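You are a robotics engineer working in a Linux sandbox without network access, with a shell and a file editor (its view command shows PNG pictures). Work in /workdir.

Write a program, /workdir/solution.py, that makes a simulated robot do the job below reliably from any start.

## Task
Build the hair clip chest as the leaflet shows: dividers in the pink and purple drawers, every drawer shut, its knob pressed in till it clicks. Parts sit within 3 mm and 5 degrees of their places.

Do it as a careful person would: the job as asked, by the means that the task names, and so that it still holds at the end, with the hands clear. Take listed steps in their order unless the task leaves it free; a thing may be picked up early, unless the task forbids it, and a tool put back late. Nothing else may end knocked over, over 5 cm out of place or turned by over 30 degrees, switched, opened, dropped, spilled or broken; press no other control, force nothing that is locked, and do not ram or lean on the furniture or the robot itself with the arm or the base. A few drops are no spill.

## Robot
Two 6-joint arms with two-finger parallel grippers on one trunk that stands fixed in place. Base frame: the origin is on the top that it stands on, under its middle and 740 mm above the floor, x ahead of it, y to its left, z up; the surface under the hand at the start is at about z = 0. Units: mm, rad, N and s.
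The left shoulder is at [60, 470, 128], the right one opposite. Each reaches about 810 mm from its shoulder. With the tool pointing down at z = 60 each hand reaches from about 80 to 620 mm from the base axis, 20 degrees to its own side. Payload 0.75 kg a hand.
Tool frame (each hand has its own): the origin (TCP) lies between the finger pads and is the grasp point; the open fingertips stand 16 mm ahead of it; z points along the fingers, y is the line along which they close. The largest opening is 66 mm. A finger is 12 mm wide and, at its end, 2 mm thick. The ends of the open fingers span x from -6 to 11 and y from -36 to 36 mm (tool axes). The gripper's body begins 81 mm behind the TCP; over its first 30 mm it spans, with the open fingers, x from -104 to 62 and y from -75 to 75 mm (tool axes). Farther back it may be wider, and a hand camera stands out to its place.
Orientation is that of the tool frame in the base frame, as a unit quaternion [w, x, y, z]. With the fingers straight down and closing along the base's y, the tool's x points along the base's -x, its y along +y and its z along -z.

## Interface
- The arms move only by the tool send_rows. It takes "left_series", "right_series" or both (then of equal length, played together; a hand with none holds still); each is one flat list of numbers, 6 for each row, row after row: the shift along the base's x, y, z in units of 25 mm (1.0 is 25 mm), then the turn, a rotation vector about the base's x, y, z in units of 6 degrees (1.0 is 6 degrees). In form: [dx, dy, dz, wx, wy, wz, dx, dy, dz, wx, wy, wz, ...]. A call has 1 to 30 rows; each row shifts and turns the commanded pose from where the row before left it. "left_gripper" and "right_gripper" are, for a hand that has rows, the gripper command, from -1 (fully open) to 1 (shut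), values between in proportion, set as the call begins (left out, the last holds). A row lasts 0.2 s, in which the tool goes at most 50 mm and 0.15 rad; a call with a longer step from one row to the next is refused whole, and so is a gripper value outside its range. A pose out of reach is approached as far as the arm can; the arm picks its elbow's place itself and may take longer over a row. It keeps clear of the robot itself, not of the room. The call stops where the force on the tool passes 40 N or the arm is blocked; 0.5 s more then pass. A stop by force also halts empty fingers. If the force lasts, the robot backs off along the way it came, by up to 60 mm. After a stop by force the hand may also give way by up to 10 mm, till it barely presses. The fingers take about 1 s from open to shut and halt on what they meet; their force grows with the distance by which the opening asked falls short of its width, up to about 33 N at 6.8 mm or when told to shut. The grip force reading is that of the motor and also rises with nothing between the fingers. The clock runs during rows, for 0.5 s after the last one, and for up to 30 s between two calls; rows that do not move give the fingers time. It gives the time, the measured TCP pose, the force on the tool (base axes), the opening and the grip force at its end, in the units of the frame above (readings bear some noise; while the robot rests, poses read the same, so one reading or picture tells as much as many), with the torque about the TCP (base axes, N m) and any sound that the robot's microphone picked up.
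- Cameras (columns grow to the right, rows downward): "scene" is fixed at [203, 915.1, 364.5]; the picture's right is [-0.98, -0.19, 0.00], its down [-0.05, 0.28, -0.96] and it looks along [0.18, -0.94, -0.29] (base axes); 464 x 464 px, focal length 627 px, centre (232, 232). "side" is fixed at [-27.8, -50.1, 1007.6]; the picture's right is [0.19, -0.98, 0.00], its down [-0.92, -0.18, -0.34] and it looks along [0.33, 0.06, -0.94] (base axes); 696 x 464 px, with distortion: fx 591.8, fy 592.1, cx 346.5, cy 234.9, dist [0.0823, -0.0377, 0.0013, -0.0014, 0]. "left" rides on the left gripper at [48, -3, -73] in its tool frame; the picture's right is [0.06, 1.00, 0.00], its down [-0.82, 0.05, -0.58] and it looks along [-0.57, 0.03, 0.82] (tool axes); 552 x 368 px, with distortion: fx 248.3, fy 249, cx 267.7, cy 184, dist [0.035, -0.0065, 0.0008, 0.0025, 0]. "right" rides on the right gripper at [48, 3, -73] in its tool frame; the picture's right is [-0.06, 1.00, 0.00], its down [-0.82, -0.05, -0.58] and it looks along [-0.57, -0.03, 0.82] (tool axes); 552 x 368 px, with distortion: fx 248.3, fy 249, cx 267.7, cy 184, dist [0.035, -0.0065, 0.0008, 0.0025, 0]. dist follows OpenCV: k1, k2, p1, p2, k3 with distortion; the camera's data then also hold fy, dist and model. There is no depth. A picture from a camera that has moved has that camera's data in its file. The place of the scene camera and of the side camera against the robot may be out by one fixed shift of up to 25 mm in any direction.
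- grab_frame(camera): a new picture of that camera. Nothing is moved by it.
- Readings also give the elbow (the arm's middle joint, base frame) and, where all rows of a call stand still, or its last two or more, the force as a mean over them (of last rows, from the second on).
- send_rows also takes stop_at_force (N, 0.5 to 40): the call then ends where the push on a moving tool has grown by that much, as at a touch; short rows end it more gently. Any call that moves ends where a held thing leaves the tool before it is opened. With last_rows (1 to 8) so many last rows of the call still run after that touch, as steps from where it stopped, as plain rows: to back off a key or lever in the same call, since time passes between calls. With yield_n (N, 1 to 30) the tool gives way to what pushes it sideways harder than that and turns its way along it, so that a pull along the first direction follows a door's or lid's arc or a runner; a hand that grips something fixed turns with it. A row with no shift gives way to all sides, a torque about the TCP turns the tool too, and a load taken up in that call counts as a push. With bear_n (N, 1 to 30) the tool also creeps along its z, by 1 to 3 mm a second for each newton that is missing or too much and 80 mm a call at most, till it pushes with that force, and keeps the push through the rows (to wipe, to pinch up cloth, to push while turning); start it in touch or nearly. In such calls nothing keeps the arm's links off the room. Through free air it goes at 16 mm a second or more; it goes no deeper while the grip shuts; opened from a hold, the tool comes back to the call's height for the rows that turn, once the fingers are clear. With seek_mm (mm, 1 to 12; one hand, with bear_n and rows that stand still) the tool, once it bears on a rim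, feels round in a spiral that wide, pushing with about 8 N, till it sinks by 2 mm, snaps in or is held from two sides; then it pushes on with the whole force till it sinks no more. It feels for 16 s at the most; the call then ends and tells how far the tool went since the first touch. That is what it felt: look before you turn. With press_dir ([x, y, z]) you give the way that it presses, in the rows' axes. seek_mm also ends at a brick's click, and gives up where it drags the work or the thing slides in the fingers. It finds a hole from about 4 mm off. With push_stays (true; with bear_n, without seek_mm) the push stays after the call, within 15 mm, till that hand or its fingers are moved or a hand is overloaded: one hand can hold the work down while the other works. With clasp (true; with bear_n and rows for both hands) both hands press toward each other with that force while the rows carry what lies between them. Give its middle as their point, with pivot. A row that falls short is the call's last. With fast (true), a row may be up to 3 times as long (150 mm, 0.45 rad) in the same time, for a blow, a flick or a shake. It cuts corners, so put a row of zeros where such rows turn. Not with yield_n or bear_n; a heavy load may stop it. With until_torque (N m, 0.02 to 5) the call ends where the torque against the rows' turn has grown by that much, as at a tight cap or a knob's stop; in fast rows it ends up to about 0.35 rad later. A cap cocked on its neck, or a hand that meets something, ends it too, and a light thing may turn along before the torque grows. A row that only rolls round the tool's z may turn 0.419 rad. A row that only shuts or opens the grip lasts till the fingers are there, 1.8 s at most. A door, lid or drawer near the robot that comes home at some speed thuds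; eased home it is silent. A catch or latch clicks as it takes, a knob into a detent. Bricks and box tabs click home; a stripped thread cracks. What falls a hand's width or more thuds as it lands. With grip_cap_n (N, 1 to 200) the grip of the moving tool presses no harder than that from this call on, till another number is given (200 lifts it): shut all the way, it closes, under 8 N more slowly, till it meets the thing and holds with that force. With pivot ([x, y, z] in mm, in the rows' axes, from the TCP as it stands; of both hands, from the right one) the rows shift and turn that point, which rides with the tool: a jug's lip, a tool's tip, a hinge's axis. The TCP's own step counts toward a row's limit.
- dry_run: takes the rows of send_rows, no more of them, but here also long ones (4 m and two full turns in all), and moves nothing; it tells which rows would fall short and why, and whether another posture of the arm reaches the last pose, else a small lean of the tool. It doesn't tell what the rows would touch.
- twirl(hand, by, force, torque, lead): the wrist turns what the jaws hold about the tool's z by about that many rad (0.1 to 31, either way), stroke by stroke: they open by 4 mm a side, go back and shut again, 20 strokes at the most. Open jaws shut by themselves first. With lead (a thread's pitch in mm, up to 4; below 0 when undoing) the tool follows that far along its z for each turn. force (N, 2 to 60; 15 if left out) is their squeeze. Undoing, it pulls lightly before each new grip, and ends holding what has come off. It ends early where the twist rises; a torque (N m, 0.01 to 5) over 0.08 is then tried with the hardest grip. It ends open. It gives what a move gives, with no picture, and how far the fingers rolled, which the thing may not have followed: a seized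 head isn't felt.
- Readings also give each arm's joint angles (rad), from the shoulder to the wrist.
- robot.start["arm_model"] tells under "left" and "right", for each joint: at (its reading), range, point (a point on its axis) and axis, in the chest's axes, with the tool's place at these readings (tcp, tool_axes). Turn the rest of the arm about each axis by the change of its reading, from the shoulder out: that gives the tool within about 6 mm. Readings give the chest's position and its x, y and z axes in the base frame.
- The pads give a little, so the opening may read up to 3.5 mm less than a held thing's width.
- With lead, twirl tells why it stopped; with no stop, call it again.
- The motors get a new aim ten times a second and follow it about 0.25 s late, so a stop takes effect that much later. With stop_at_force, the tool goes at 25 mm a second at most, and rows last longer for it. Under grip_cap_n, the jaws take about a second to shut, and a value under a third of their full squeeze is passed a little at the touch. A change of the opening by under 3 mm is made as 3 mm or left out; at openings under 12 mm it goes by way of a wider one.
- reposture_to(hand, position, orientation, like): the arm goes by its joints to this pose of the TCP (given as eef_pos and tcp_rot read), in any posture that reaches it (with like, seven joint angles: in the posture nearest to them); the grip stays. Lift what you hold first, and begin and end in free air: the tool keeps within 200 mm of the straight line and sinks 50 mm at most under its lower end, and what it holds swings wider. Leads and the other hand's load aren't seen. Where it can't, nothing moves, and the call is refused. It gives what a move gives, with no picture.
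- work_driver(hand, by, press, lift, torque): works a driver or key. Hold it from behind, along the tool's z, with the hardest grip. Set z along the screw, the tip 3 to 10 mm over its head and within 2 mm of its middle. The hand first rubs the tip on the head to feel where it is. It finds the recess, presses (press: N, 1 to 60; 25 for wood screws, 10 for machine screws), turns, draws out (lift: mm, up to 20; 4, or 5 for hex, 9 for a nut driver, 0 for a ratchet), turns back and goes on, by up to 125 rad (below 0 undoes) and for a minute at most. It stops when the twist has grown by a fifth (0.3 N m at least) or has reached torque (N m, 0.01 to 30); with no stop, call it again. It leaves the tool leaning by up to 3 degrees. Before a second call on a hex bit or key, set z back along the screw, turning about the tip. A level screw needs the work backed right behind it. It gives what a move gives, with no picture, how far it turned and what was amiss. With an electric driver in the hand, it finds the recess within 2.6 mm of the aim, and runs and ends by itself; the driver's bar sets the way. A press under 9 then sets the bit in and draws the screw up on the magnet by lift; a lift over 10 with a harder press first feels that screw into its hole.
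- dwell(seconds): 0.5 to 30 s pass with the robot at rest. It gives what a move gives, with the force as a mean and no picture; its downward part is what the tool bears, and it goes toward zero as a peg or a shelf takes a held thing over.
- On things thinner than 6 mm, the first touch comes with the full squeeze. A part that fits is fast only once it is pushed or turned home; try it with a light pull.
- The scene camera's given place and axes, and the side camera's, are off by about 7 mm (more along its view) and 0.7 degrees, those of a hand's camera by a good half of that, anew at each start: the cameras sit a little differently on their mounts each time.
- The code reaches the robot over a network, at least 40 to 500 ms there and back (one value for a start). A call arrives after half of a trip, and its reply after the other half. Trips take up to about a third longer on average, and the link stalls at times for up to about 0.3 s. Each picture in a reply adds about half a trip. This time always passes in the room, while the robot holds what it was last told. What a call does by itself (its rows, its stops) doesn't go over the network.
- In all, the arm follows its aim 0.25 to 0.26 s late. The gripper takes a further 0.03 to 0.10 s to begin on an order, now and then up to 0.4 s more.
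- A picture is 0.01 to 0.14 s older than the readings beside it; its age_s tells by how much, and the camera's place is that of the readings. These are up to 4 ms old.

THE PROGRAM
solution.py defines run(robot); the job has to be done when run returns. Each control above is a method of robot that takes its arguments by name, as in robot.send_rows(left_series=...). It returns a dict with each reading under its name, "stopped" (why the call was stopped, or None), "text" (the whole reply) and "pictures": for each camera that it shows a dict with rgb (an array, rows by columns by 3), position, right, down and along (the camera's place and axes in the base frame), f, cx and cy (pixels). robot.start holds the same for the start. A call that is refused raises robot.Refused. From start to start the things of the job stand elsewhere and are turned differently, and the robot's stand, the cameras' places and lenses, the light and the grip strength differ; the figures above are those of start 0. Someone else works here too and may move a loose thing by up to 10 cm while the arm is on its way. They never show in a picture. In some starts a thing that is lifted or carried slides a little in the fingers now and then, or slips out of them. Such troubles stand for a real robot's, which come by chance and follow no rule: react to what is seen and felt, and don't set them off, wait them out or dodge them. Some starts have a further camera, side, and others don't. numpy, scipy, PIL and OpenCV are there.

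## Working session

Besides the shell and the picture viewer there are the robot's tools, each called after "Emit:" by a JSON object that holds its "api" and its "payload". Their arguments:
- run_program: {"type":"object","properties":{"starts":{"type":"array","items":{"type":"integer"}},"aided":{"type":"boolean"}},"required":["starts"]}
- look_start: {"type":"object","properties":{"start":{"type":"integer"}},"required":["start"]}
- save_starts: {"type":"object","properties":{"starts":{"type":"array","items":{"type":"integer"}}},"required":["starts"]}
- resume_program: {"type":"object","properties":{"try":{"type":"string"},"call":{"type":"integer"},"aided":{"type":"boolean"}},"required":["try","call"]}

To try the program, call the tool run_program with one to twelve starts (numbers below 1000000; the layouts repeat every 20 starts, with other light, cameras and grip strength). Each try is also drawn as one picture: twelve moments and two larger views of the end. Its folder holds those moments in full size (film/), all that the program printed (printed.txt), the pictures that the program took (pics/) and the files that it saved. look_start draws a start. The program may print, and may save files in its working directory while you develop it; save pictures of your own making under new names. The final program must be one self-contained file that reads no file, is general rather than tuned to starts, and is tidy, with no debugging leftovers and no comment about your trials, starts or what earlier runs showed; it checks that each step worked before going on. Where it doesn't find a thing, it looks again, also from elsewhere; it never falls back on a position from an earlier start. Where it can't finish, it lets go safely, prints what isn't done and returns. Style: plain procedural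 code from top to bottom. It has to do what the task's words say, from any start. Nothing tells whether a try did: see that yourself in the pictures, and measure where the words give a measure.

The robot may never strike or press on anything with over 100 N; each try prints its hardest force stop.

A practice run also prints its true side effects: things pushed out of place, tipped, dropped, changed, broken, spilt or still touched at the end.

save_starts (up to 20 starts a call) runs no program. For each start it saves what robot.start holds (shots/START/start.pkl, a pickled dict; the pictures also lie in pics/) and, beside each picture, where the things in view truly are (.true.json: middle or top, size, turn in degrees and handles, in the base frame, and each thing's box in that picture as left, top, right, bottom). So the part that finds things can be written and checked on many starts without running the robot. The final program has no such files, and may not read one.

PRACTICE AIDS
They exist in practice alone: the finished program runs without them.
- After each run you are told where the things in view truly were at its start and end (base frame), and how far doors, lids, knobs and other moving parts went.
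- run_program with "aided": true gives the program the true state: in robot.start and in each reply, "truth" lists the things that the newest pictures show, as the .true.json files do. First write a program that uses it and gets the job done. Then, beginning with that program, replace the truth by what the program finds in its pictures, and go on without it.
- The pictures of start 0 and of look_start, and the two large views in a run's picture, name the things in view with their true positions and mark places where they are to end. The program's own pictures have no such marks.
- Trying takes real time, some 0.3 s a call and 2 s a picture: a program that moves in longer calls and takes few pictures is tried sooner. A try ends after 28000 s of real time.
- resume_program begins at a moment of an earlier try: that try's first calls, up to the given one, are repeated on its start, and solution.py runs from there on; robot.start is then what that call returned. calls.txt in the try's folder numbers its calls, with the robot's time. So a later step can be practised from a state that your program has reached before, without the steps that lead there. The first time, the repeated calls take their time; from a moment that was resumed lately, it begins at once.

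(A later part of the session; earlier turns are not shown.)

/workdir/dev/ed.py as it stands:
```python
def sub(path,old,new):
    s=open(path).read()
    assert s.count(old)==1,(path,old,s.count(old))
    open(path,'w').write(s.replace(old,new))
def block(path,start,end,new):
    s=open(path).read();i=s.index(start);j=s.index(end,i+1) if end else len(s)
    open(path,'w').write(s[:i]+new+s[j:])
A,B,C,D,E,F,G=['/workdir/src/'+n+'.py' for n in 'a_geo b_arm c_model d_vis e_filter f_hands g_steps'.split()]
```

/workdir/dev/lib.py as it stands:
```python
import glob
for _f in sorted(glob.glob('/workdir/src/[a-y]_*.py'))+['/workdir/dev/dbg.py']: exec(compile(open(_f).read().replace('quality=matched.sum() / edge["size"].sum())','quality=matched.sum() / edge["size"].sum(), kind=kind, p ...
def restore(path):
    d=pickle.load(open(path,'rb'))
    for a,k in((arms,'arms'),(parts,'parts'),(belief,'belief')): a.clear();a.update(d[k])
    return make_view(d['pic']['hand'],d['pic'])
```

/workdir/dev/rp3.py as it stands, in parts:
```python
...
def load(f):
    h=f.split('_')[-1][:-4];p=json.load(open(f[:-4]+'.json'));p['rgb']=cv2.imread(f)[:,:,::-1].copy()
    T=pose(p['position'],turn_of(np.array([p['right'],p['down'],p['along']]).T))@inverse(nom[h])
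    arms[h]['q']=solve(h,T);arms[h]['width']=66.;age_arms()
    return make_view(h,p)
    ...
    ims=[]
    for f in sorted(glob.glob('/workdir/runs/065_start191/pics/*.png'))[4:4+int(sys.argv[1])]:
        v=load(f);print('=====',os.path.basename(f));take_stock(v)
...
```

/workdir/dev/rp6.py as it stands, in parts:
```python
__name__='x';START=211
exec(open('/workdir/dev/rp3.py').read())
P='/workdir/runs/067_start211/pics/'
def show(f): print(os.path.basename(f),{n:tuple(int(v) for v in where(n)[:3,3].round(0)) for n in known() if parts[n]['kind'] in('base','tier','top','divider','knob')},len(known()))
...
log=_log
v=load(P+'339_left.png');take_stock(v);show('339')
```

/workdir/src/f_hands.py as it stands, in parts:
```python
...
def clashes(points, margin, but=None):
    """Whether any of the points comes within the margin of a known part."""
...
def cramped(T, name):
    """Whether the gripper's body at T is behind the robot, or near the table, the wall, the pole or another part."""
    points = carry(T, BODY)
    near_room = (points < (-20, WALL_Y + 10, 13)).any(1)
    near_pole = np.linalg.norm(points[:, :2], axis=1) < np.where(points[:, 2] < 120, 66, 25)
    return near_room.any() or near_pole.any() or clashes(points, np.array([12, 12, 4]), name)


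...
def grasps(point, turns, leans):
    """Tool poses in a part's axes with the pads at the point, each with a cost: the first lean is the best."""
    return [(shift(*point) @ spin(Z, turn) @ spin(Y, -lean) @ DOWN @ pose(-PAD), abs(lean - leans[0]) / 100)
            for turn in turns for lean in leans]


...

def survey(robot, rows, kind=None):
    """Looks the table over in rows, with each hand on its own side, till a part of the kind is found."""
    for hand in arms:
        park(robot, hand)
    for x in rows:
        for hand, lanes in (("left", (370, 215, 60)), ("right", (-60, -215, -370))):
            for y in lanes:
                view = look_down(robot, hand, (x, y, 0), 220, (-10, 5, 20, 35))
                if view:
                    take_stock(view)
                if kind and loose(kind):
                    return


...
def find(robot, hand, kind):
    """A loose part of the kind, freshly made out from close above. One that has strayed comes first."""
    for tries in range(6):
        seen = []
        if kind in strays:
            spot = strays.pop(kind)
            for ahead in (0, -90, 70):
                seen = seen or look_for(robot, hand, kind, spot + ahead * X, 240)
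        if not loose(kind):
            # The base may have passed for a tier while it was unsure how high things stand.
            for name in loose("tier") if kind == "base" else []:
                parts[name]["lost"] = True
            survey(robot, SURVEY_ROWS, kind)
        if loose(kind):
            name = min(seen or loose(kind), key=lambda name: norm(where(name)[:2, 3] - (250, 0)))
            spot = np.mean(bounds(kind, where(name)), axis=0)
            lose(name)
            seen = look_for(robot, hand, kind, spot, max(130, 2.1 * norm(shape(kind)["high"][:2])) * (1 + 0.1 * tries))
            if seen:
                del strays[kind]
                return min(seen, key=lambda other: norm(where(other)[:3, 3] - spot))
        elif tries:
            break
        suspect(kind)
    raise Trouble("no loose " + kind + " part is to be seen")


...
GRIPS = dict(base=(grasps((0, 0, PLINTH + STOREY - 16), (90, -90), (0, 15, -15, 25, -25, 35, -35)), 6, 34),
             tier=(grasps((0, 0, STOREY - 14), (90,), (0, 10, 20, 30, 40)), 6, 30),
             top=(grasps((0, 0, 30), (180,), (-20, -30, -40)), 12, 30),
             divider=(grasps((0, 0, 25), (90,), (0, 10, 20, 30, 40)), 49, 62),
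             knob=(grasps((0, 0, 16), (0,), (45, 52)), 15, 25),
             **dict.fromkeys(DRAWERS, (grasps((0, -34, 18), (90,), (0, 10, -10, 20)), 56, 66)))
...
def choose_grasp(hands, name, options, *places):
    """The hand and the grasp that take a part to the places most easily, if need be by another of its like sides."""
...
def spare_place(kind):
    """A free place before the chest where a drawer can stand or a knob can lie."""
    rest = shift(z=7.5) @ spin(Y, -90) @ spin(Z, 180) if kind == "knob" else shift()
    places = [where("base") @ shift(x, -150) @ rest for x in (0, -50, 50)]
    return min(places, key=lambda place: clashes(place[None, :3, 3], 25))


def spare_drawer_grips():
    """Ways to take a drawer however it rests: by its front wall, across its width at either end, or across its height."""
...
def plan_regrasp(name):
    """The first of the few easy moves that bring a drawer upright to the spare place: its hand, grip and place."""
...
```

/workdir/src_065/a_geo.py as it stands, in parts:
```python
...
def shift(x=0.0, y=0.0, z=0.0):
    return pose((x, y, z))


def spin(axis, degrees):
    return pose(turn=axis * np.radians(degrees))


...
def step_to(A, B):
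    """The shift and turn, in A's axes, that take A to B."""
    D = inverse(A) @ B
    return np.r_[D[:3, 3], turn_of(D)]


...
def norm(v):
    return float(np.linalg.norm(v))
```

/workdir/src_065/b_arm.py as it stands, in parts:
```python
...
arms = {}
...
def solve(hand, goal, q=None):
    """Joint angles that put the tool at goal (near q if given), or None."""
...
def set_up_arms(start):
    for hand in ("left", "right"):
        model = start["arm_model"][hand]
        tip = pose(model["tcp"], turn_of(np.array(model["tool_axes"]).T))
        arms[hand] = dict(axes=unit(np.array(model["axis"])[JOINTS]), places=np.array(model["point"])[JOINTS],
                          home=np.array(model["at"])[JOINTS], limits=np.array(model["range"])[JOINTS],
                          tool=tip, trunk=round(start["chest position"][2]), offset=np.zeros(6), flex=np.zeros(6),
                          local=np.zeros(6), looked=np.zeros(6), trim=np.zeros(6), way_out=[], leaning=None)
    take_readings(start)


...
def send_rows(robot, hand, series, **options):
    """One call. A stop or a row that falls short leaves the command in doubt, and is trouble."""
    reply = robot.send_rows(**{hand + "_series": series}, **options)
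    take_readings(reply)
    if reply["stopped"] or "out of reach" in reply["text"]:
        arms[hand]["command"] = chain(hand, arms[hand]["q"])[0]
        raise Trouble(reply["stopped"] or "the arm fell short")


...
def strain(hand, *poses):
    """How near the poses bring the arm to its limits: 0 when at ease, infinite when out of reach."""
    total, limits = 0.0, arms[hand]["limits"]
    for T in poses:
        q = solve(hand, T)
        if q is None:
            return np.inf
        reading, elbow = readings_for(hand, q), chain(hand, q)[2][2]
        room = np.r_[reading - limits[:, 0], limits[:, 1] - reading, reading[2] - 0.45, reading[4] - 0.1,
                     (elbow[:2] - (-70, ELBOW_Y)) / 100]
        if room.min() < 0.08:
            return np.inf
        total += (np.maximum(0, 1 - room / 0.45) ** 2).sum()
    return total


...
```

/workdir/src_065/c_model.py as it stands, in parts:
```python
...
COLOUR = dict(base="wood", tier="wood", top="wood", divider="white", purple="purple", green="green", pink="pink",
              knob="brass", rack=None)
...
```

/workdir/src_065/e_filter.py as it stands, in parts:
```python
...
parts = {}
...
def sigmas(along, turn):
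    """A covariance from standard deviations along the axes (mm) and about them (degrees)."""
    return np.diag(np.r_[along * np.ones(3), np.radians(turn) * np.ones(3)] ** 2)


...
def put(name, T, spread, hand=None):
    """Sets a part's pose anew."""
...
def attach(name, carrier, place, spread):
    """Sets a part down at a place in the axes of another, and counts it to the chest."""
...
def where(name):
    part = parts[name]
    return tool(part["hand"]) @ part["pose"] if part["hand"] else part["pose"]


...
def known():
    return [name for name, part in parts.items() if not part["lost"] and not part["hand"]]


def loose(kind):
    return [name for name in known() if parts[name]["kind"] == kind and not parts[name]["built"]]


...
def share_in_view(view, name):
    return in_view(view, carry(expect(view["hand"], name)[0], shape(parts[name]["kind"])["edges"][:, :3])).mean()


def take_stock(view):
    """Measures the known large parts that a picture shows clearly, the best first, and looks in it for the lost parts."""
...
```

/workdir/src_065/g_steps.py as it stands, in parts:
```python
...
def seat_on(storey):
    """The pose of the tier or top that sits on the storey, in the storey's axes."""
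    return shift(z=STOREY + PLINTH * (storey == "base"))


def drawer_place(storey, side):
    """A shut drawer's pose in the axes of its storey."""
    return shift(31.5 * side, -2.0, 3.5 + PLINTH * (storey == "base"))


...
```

```bash
cd /workdir && rm -rf src_067 && cp -r src src_067 && python3 - <<'E'
exec(open('dev/ed.py').read())
sub(F,'''            # The base may have passed for a tier while it was unsure how high things stand.
            for name in loose("tier") if kind == "base" else []:
                parts[name]["lost"] = True
''','')
sub(F,'''def survey(robot, rows, kind=None):''','''def forget_likes(view, kind):
    """Has the picture's loose parts of this kind's colour made out anew, as a missing part may have passed for one."""
    for name in known():
        part = parts[name]
        part["lost"] = COLOUR[part["kind"]] == COLOUR[kind] and not part["built"] and share_in_view(view, name) > 0.7


def survey(robot, rows, kind=None):''')
sub(F,'''                if view:
                    take_stock(view)
''','''                if view and kind:
                    forget_likes(view, kind)
                if view:
                    take_stock(view)
''')
sub(F,'''    """Whether the gripper's body at T is behind the robot, or near the table, the wall, the pole or another part."""
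''','''    """Whether the gripper at T is behind the robot, or near the table, the wall, the pole, an arm's foot or another part."""
''')
sub(F,'''    return near_room.any() or near_pole.any() or clashes(''','''    near_foot = T[2, 3] < 100 and any(norm(T[:2, 3] - arm["places"][0][:2]) < 145 for arm in arms.values())
    return near_room.any() or near_pole.any() or near_foot or clashes(''')
sub(B,'''trim=np.zeros(6), way_out=[], leaning=None)''','''trim=np.zeros(6), way_out=[], leaning=None, barred=[])''')
sub(B,'''    if reply["stopped"] or "out of reach" in reply["text"]:
''','''    if "out of reach" in reply["text"]:
        arms[hand]["barred"].append(arms[hand]["command"])
    if reply["stopped"] or "out of reach" in reply["text"]:
''')
sub(B,'''        total += (np.maximum(0, 1 - room / 0.45) ** 2).sum()
''','''        total += (np.maximum(0, 1 - room / 0.45) ** 2).sum()
        total += 5 * any(norm(step_to(T, goal) * np.repeat((1, 150), 3)) < 40 for goal in arms[hand]["barred"])
''')
sub(B,'''    """How near the poses bring the arm to its limits: 0 when at ease, infinite when out of reach."""''','''    """How near the poses come to the arm's limits, or to goals that it fell short of: 0 at ease, infinite out of reach."""''')
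sub(F,'''    """Whether the gripper at T is behind the robot, or near the table, the wall, the pole, an arm's foot or another part."""''','''    """Whether the gripper at T is behind the robot, or near the table, wall, pole, an arm's foot or another part."""''')
E
awk 'length>125{print FILENAME": "FNR}' src/*.py
cat > dev/rp7.py <<'E'
__name__='x';START=int(__import__('sys').argv[1])
exec(open('/workdir/dev/rp3.py').read())
log=lambda *a:None
def show(f): print(os.path.basename(f),{n:tuple(int(v) for v in where(n)[:3,3].round(0)) for n in known() if parts[n]['kind'] in('base','tier','top')},len(known()))
if START==191:
    fs=sorted(glob.glob('/workdir/runs/065_start191/pics/*.png'))[4:]
    for f in fs[:6]: take_stock(load(f))
    show(f)
    for f in fs[6:9]: v=load(f);forget_likes(v,'base');take_stock(v);show(f)
if START==211:
    P='/workdir/runs/067_start211/pics/'
    for f in sorted(glob.glob(P+'*.png'))[4:10]: take_stock(load(f))
    put('base',shift(344,-2,0)@spin(Z,-91),sigmas(3,1));parts['base']['built']=True
    attach('tier 1','base',seat_on('base'),sigmas(.3,.3));show(f)
    for n in ('324','326','328','339','341'):
        f=P+n+'_left.png';v=load(f);forget_likes(v,'tier');take_stock(v);show(f)
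if START==209:
    put('base',shift(338,-5,0)@spin(Z,-90),sigmas(3,1));parts['base']['built']=True
    attach('tier 1','base',seat_on('base'),sigmas(.3,.3));attach('tier 2','tier 1',seat_on('tier 1'),sigmas(.3,.3))
    put('pink 2',shift(429,-333,4)@spin(Z,-85),sigmas(1,1))
    for x,y in ((186,-337),(170,-350),(200,-400),(150,-300)):
        out=[]
        for yaw in range(-20,340,45):
            put('pink 1',shift(x,y,0)@spin(Z,yaw),sigmas(1,1))
            G=choose_grasp(['right'],'pink 1',GRIPS['pink'][0],where('tier 2')@drawer_place('tier 2',-1))[1]
            if G is not None: out.append('%d direct'%yaw);continue
            h,g,p=plan_regrasp('pink 1')
            out.append('%d none'%yaw if h is None else '%d w%d r%d'%(yaw,g[1],norm((where('pink 1')@g[0])[:2,3]-(60,-470))))
            if (x,yaw)==(186,-20): print((where('pink 1')@g[0])[:3].round(2).tolist(),p[:3].round(2).tolist())
        print(x,y,out,flush=True)
E
(python3 dev/rp7.py 191; python3 dev/rp7.py 211) > /tmp/a.txt 2>&1 & timeout 550 python3 dev/rp7.py 209 2>&1 | tail -n +4 | cut -c1-300; wait; grep -v "mount\|^{" /tmp/a.txt | cut -c1-200
```

```text
[[-0.66, 0.34, -0.66, 173.4], [0.24, 0.94, 0.24, -379.24], [0.71, 0.0, -0.71, 33.36]] [[0.0, 1.0, 0.0, 188.0], [-1.0, 0.0, 0.0, -5.0], [0.0, 0.0, 1.0, 0.0]]
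186 -337 ['-20 w6 r145', '25 direct', '70 direct', '115 direct', '160 direct', '205 direct', '250 w6 r177', '295 none']
170 -350 ['-20 w56 r203', '25 direct', '70 direct', '115 direct', '160 direct', '205 direct', '250 w6 r158', '295 w56 r203']
200 -400 ['-20 w56 r190', '25 direct', '70 direct', '115 w6 r200', '160 direct', '205 w6 r170', '250 w56 r188', '295 none']
150 -300 ['-20 w6 r149', '25 w6 r170', '70 direct', '115 direct', '160 w6 r236', '205 direct', '250 w6 r198', '295 w6 r159']
024_right.png {'tier 1': (392, 388, 4), 'tier 2': (342, 30, 17), 'top': (406, 231, 2)} 19
028_left.png {'tier 1': (387, 388, 5), 'tier 2': (342, 30, 16), 'top': (406, 231, 2)} 19
030_left.png {'base': (339, 32, 0), 'tier 1': (387, 389, 4), 'tier 2': (255, 388, 4), 'top': (404, 232, 4)} 20
033_left.png {'base': (340, 33, 0), 'tier 1': (387, 389, 4), 'tier 2': (255, 388, 4), 'top': (403, 233, 4)} 20
024_right.png {'base': (344, -2, 0), 'tier 1': (344, -2, 57), 'top': (259, 383, 11)} 19
324_left.png {'base': (344, -2, 0), 'tier 1': (344, -2, 57), 'top': (259, 383, 11)} 19
326_left.png {'base': (344, -2, 0), 'tier 1': (344, -2, 57), 'tier 2': (250, 388, 1), 'top': (401, 234, 2)} 20
328_left.png {'base': (344, -2, 0), 'tier 1': (344, -2, 57), 'tier 2': (250, 388, 1), 'top': (401, 234, 2)} 20
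339_left.png {'base': (344, -2, 0), 'tier 1': (344, -2, 57), 'tier 2': (255, 387, -1), 'top': (403, 232, 3)} 20
341_left.png {'base': (344, -2, 0), 'tier 1': (344, -2, 57), 'tier 2': (255, 387, 0), 'top': (403, 234, 1)} 20
```

```bash
cd /workdir && cat > dev/rp8.py <<'E'
__name__='x';START=209
exec(open('/workdir/dev/rp3.py').read())
log=lambda *a:None
put('base',shift(338,-5,0)@spin(Z,-90),sigmas(3,1));parts['base']['built']=True
put('pink 1',shift(186,-337,0)@spin(Z,295),sigmas(1,1))
for G,w,_ in spare_drawer_grips():
    T=where('pink 1')@G
    if T[2,2]<-.5 and abs(T[2,1])<.35:
        q=solve('right',T);q2=solve('right',T@shift(z=-65))
        print(w,T[:3,3].round(),T[:3,2].round(1),'cr',bool(cramped(T,'pink 1')),[round(strain('right',U),1) for U in (T,T@shift(z=-65),shift(z=45)@T)],None if q is None else q.round(2))
E
python3 dev/rp8.py | tail -n +4 | cut -c1-170
```

```text
6 [ 147. -358.   39.] [ 0.  0. -1.] cr True [inf, inf, inf] [ 0.91 -0.53  2.73  0.    0.93  2.04]
6 [ 146. -354.   39.] [ 0.1 -0.3 -0.9] cr True [inf, inf, inf] [ 1.26 -0.3   2.63 -0.26  1.09  2.55]
6 [ 149. -362.   37.] [-0.1  0.3 -0.9] cr True [inf, inf, inf] [ 0.37 -0.55  2.81  0.43  0.95  1.24]
6 [ 145. -353.   39.] [ 0.  0. -1.] cr True [inf, inf, inf] [ 0.94 -0.51  2.73 -0.    0.93 -1.06]
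6 [ 147. -357.   39.] [-0.1  0.3 -0.9] cr True [inf, inf, inf] [ 0.42 -0.56  2.8   0.43  0.95 -1.85]
6 [ 143. -349.   37.] [ 0.1 -0.3 -0.9] cr False [np.float64(0.6), inf, inf] [ 1.28 -0.28  2.62 -0.26  1.09 -0.57]
6 [ 148. -359.   39.] [ 0.2 -0.5 -0.8] cr True [np.float64(0.1), np.float64(0.1), np.float64(0.4)] [ 1.39 -0.11  2.56 -0.36  1.23  2.74]
6 [ 147. -357.   38.] [ 0.3 -0.6 -0.7] cr True [np.float64(0.3), np.float64(0.2), np.float64(0.1)] [ 1.46  0.04  2.5  -0.39  1.33  2.83]
6 [ 146. -355.   36.] [ 0.3 -0.7 -0.6] cr True [np.float64(0.4), np.float64(0.3), np.float64(0.2)] [ 1.51  0.19  2.44 -0.41  1.43  2.9 ]
56 [ 151. -353.   29.] [ 0.5  0.2 -0.8] cr False [inf, inf, inf] [ 1.75 -0.72  3.02 -0.82  0.86  1.88]
56 [ 149. -354.   28.] [ 0.6  0.3 -0.7] cr False [inf, inf, inf] [ 2.17 -0.53  3.07 -0.96  1.02  2.43]
56 [ 148. -355.   26.] [ 0.7  0.3 -0.6] cr True [inf, np.float64(1.3), inf] [ 2.49 -0.16  3.08 -0.97  1.07  2.92]
56 [ 158. -350.   29.] [ 0.  0. -1.] cr False [inf, inf, inf] [ 0.89 -0.43  2.72  0.    0.86  0.45]
6 [ 146. -354.   35.] [ 0.2 -0.5 -0.8] cr True [np.float64(0.0), np.float64(0.0), np.float64(0.2)] [ 1.4  -0.08  2.55 -0.35  1.22 -0.39]
6 [ 145. -353.   33.] [ 0.3 -0.6 -0.7] cr True [np.float64(0.0), np.float64(0.0), np.float64(0.0)] [ 1.47  0.07  2.49 -0.38  1.32 -0.3 ]
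6 [ 145. -352.   31.] [ 0.3 -0.7 -0.6] cr True [np.float64(0.0), np.float64(0.0), np.float64(0.0)] [ 1.51  0.21  2.42 -0.4   1.42 -0.23]
56 [ 147. -355.   25.] [ 0.5  0.2 -0.8] cr True [inf, inf, inf] [ 1.83 -0.71  3.03 -0.82  0.88 -1.19]
56 [ 146. -356.   23.] [ 0.6  0.3 -0.7] cr True [inf, inf, inf] [ 2.23 -0.48  3.08 -0.94  1.02 -0.63]
56 [ 145. -356.   21.] [ 0.7  0.3 -0.6] cr True [inf, np.float64(1.1), inf] [ 2.53 -0.09  3.08 -0.96  1.04 -0.16]
56 [ 152. -353.   29.] [ 0.  0. -1.] cr False [inf, inf, inf] [ 0.9  -0.46  2.73 -0.    0.86 -2.67]
6 [ 145. -352.   39.] [-0.2  0.5 -0.8] cr True [np.float64(0.3), np.float64(0.2), np.float64(0.8)] [ 0.1  -0.41  2.83  0.67  1.06 -2.34]
6 [ 145. -354.   38.] [-0.3  0.6 -0.7] cr True [np.float64(0.2), np.float64(0.0), np.float64(0.1)] [-0.08 -0.24  2.82  0.74  1.14 -2.61]
6 [ 146. -356.   36.] [-0.3  0.7 -0.6] cr True [np.float64(0.5), np.float64(0.3), np.float64(0.1)] [-0.21 -0.04  2.8   0.77  1.21 -2.82]
56 [ 221. -321.   29.] [-0.5 -0.2 -0.8] cr False [inf, inf, inf] [ 0.64  0.22  2.16  0.12  1.37 -3.  ]
56 [ 223. -320.   28.] [-0.6 -0.3 -0.7] cr False [inf, inf, inf] [ 0.63  0.34  2.06  0.13  1.51 -3.02]
56 [ 224. -319.   26.] [-0.7 -0.3 -0.6] cr True [inf, inf, inf] [ 0.61  0.46  1.97  0.15  1.66 -3.03]
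56 [ 214. -324.   29.] [ 0.  0. -1.] cr False [np.float64(0.3), inf, inf] [ 0.76 -0.22  2.54 -0.    0.82 -2.82]
6 [ 147. -357.   35.] [-0.2  0.5 -0.8] cr True [np.float64(0.2), np.float64(0.1), np.float64(0.6)] [ 0.07 -0.38  2.83  0.66  1.05  0.76]
6 [ 147. -358.   33.] [-0.3  0.6 -0.7] cr True [np.float64(0.2), np.float64(0.0), np.float64(0.1)] [-0.11 -0.21  2.82  0.73  1.13  0.49]
6 [ 148. -359.   31.] [-0.3  0.7 -0.6] cr True [np.float64(0.4), np.float64(0.3), np.float64(0.1)] [-0.23 -0.    2.8   0.76  1.2   0.29]
56 [ 225. -319.   25.] [-0.5 -0.2 -0.8] cr False [np.float64(0.0), np.float64(0.0), np.float64(0.0)] [0.64 0.24 2.14 0.12 1.36 0.14]
56 [ 226. -318.   23.] [-0.6 -0.3 -0.7] cr True [np.float64(0.0), np.float64(0.0), np.float64(0.0)] [0.62 0.36 2.05 0.13 1.51 0.12]
56 [ 227. -318.   21.] [-0.7 -0.3 -0.6] cr True [np.float64(0.0), np.float64(0.1), np.float64(0.0)] [0.61 0.49 1.96 0.14 1.65 0.11]
56 [ 220. -321.   29.] [ 0.  0. -1.] cr False [np.float64(0.1), inf, np.float64(0.6)] [ 0.75 -0.2   2.52  0.    0.82  0.31]
```

```bash
cd /workdir && cat > dev/rp8.py <<'E'
__name__='x';START=209
exec(open('/workdir/dev/rp3.py').read())
log=lambda *a:None
put('base',shift(338,-5,0)@spin(Z,-90),sigmas(3,1));parts['base']['built']=True
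attach('tier 1','base',seat_on('base'),sigmas(.3,.3));attach('tier 2','tier 1',seat_on('tier 1'),sigmas(.3,.3))
put('pink 1',shift(186,-337,0)@spin(Z,295),sigmas(1,1))
ok=lambda T:T[2,2]<-.5 and abs(T[2,1])<.35 and not cramped(T,'pink 1') and strain('right',T,T@shift(z=-65),shift(z=45)@T)<np.inf
spot=spare_place('pink')
for lean in (15,20,25,35):
  for way in (1,-1):
    G=grasps((0,34,17),(-90*way,),(way*lean,))[0][0]
    print(lean,way,ok(where('pink 1')@G),[(t,'cr' if cramped(spot@spin(Z,t)@G,'pink 1') else 'ok' if ok(spot@spin(Z,t)@G) else 'inf') for t in range(0,360,45)])
E
python3 dev/rp8.py | tail -n +4 | cut -c1-170
```

```text
15 1 True [(0, 'cr'), (45, 'cr'), (90, 'inf'), (135, 'cr'), (180, 'cr'), (225, 'cr'), (270, 'ok'), (315, 'cr')]
15 -1 True [(0, 'cr'), (45, 'cr'), (90, 'inf'), (135, 'cr'), (180, 'cr'), (225, 'cr'), (270, 'ok'), (315, 'cr')]
20 1 True [(0, 'cr'), (45, 'cr'), (90, 'inf'), (135, 'cr'), (180, 'cr'), (225, 'cr'), (270, 'ok'), (315, 'cr')]
20 -1 True [(0, 'cr'), (45, 'cr'), (90, 'inf'), (135, 'cr'), (180, 'cr'), (225, 'cr'), (270, 'ok'), (315, 'cr')]
25 1 True [(0, 'cr'), (45, 'cr'), (90, 'inf'), (135, 'cr'), (180, 'cr'), (225, 'cr'), (270, 'ok'), (315, 'cr')]
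25 -1 True [(0, 'cr'), (45, 'cr'), (90, 'inf'), (135, 'cr'), (180, 'cr'), (225, 'cr'), (270, 'ok'), (315, 'cr')]
35 1 False [(0, 'cr'), (45, 'cr'), (90, 'inf'), (135, 'cr'), (180, 'cr'), (225, 'cr'), (270, 'ok'), (315, 'cr')]
35 -1 True [(0, 'cr'), (45, 'cr'), (90, 'inf'), (135, 'cr'), (180, 'cr'), (225, 'cr'), (270, 'ok'), (315, 'cr')]
```

```bash
cd /workdir && python3 dev/final.py && cp solution.py final_071.py && diff final_066.py solution.py
```

```text
unused top ['run']
2107 lines; longest 125
196c196
<                           local=np.zeros(6), looked=np.zeros(6), trim=np.zeros(6), way_out=[], leaning=None)
---
>                           local=np.zeros(6), looked=np.zeros(6), trim=np.zeros(6), way_out=[], leaning=None, barred=[])
210a211,212
>     if "out of reach" in reply["text"]:
>         arms[hand]["barred"].append(arms[hand]["command"])
323c325
<     """How near the poses bring the arm to its limits: 0 when at ease, infinite when out of reach."""
---
>     """How near the poses come to the arm's limits, or to goals that it fell short of: 0 at ease, infinite out of reach."""
334a337
>         total += 5 * any(norm(step_to(T, goal) * np.repeat((1, 150), 3)) < 40 for goal in arms[hand]["barred"])
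1197c1200
<     """Whether the gripper's body at T is behind the robot, or near the table, the wall, the pole or another part."""
---
>     """Whether the gripper at T is behind the robot, or near the table, wall, pole, an arm's foot or another part."""
1201c1204,1205
<     return near_room.any() or near_pole.any() or clashes(points, np.array([12, 12, 4]), name)
---
>     near_foot = T[2, 3] < 100 and any(norm(T[:2, 3] - arm["places"][0][:2]) < 145 for arm in arms.values())
>     return near_room.any() or near_pole.any() or near_foot or clashes(points, np.array([12, 12, 4]), name)
1278a1283,1289
> def forget_likes(view, kind):
>     """Has the picture's loose parts of this kind's colour made out anew, as a missing part may have passed for one."""
>     for name in known():
>         part = parts[name]
>         part["lost"] = COLOUR[part["kind"]] == COLOUR[kind] and not part["built"] and share_in_view(view, name) > 0.7
> 
> 
1286a1298,1299
>                 if view and kind:
>                     forget_likes(view, kind)
1314,1316d1326
<             # The base may have passed for a tier while it was unsure how high things stand.
<             for name in loose("tier") if kind == "base" else []:
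<                 parts[name]["lost"] = True
```

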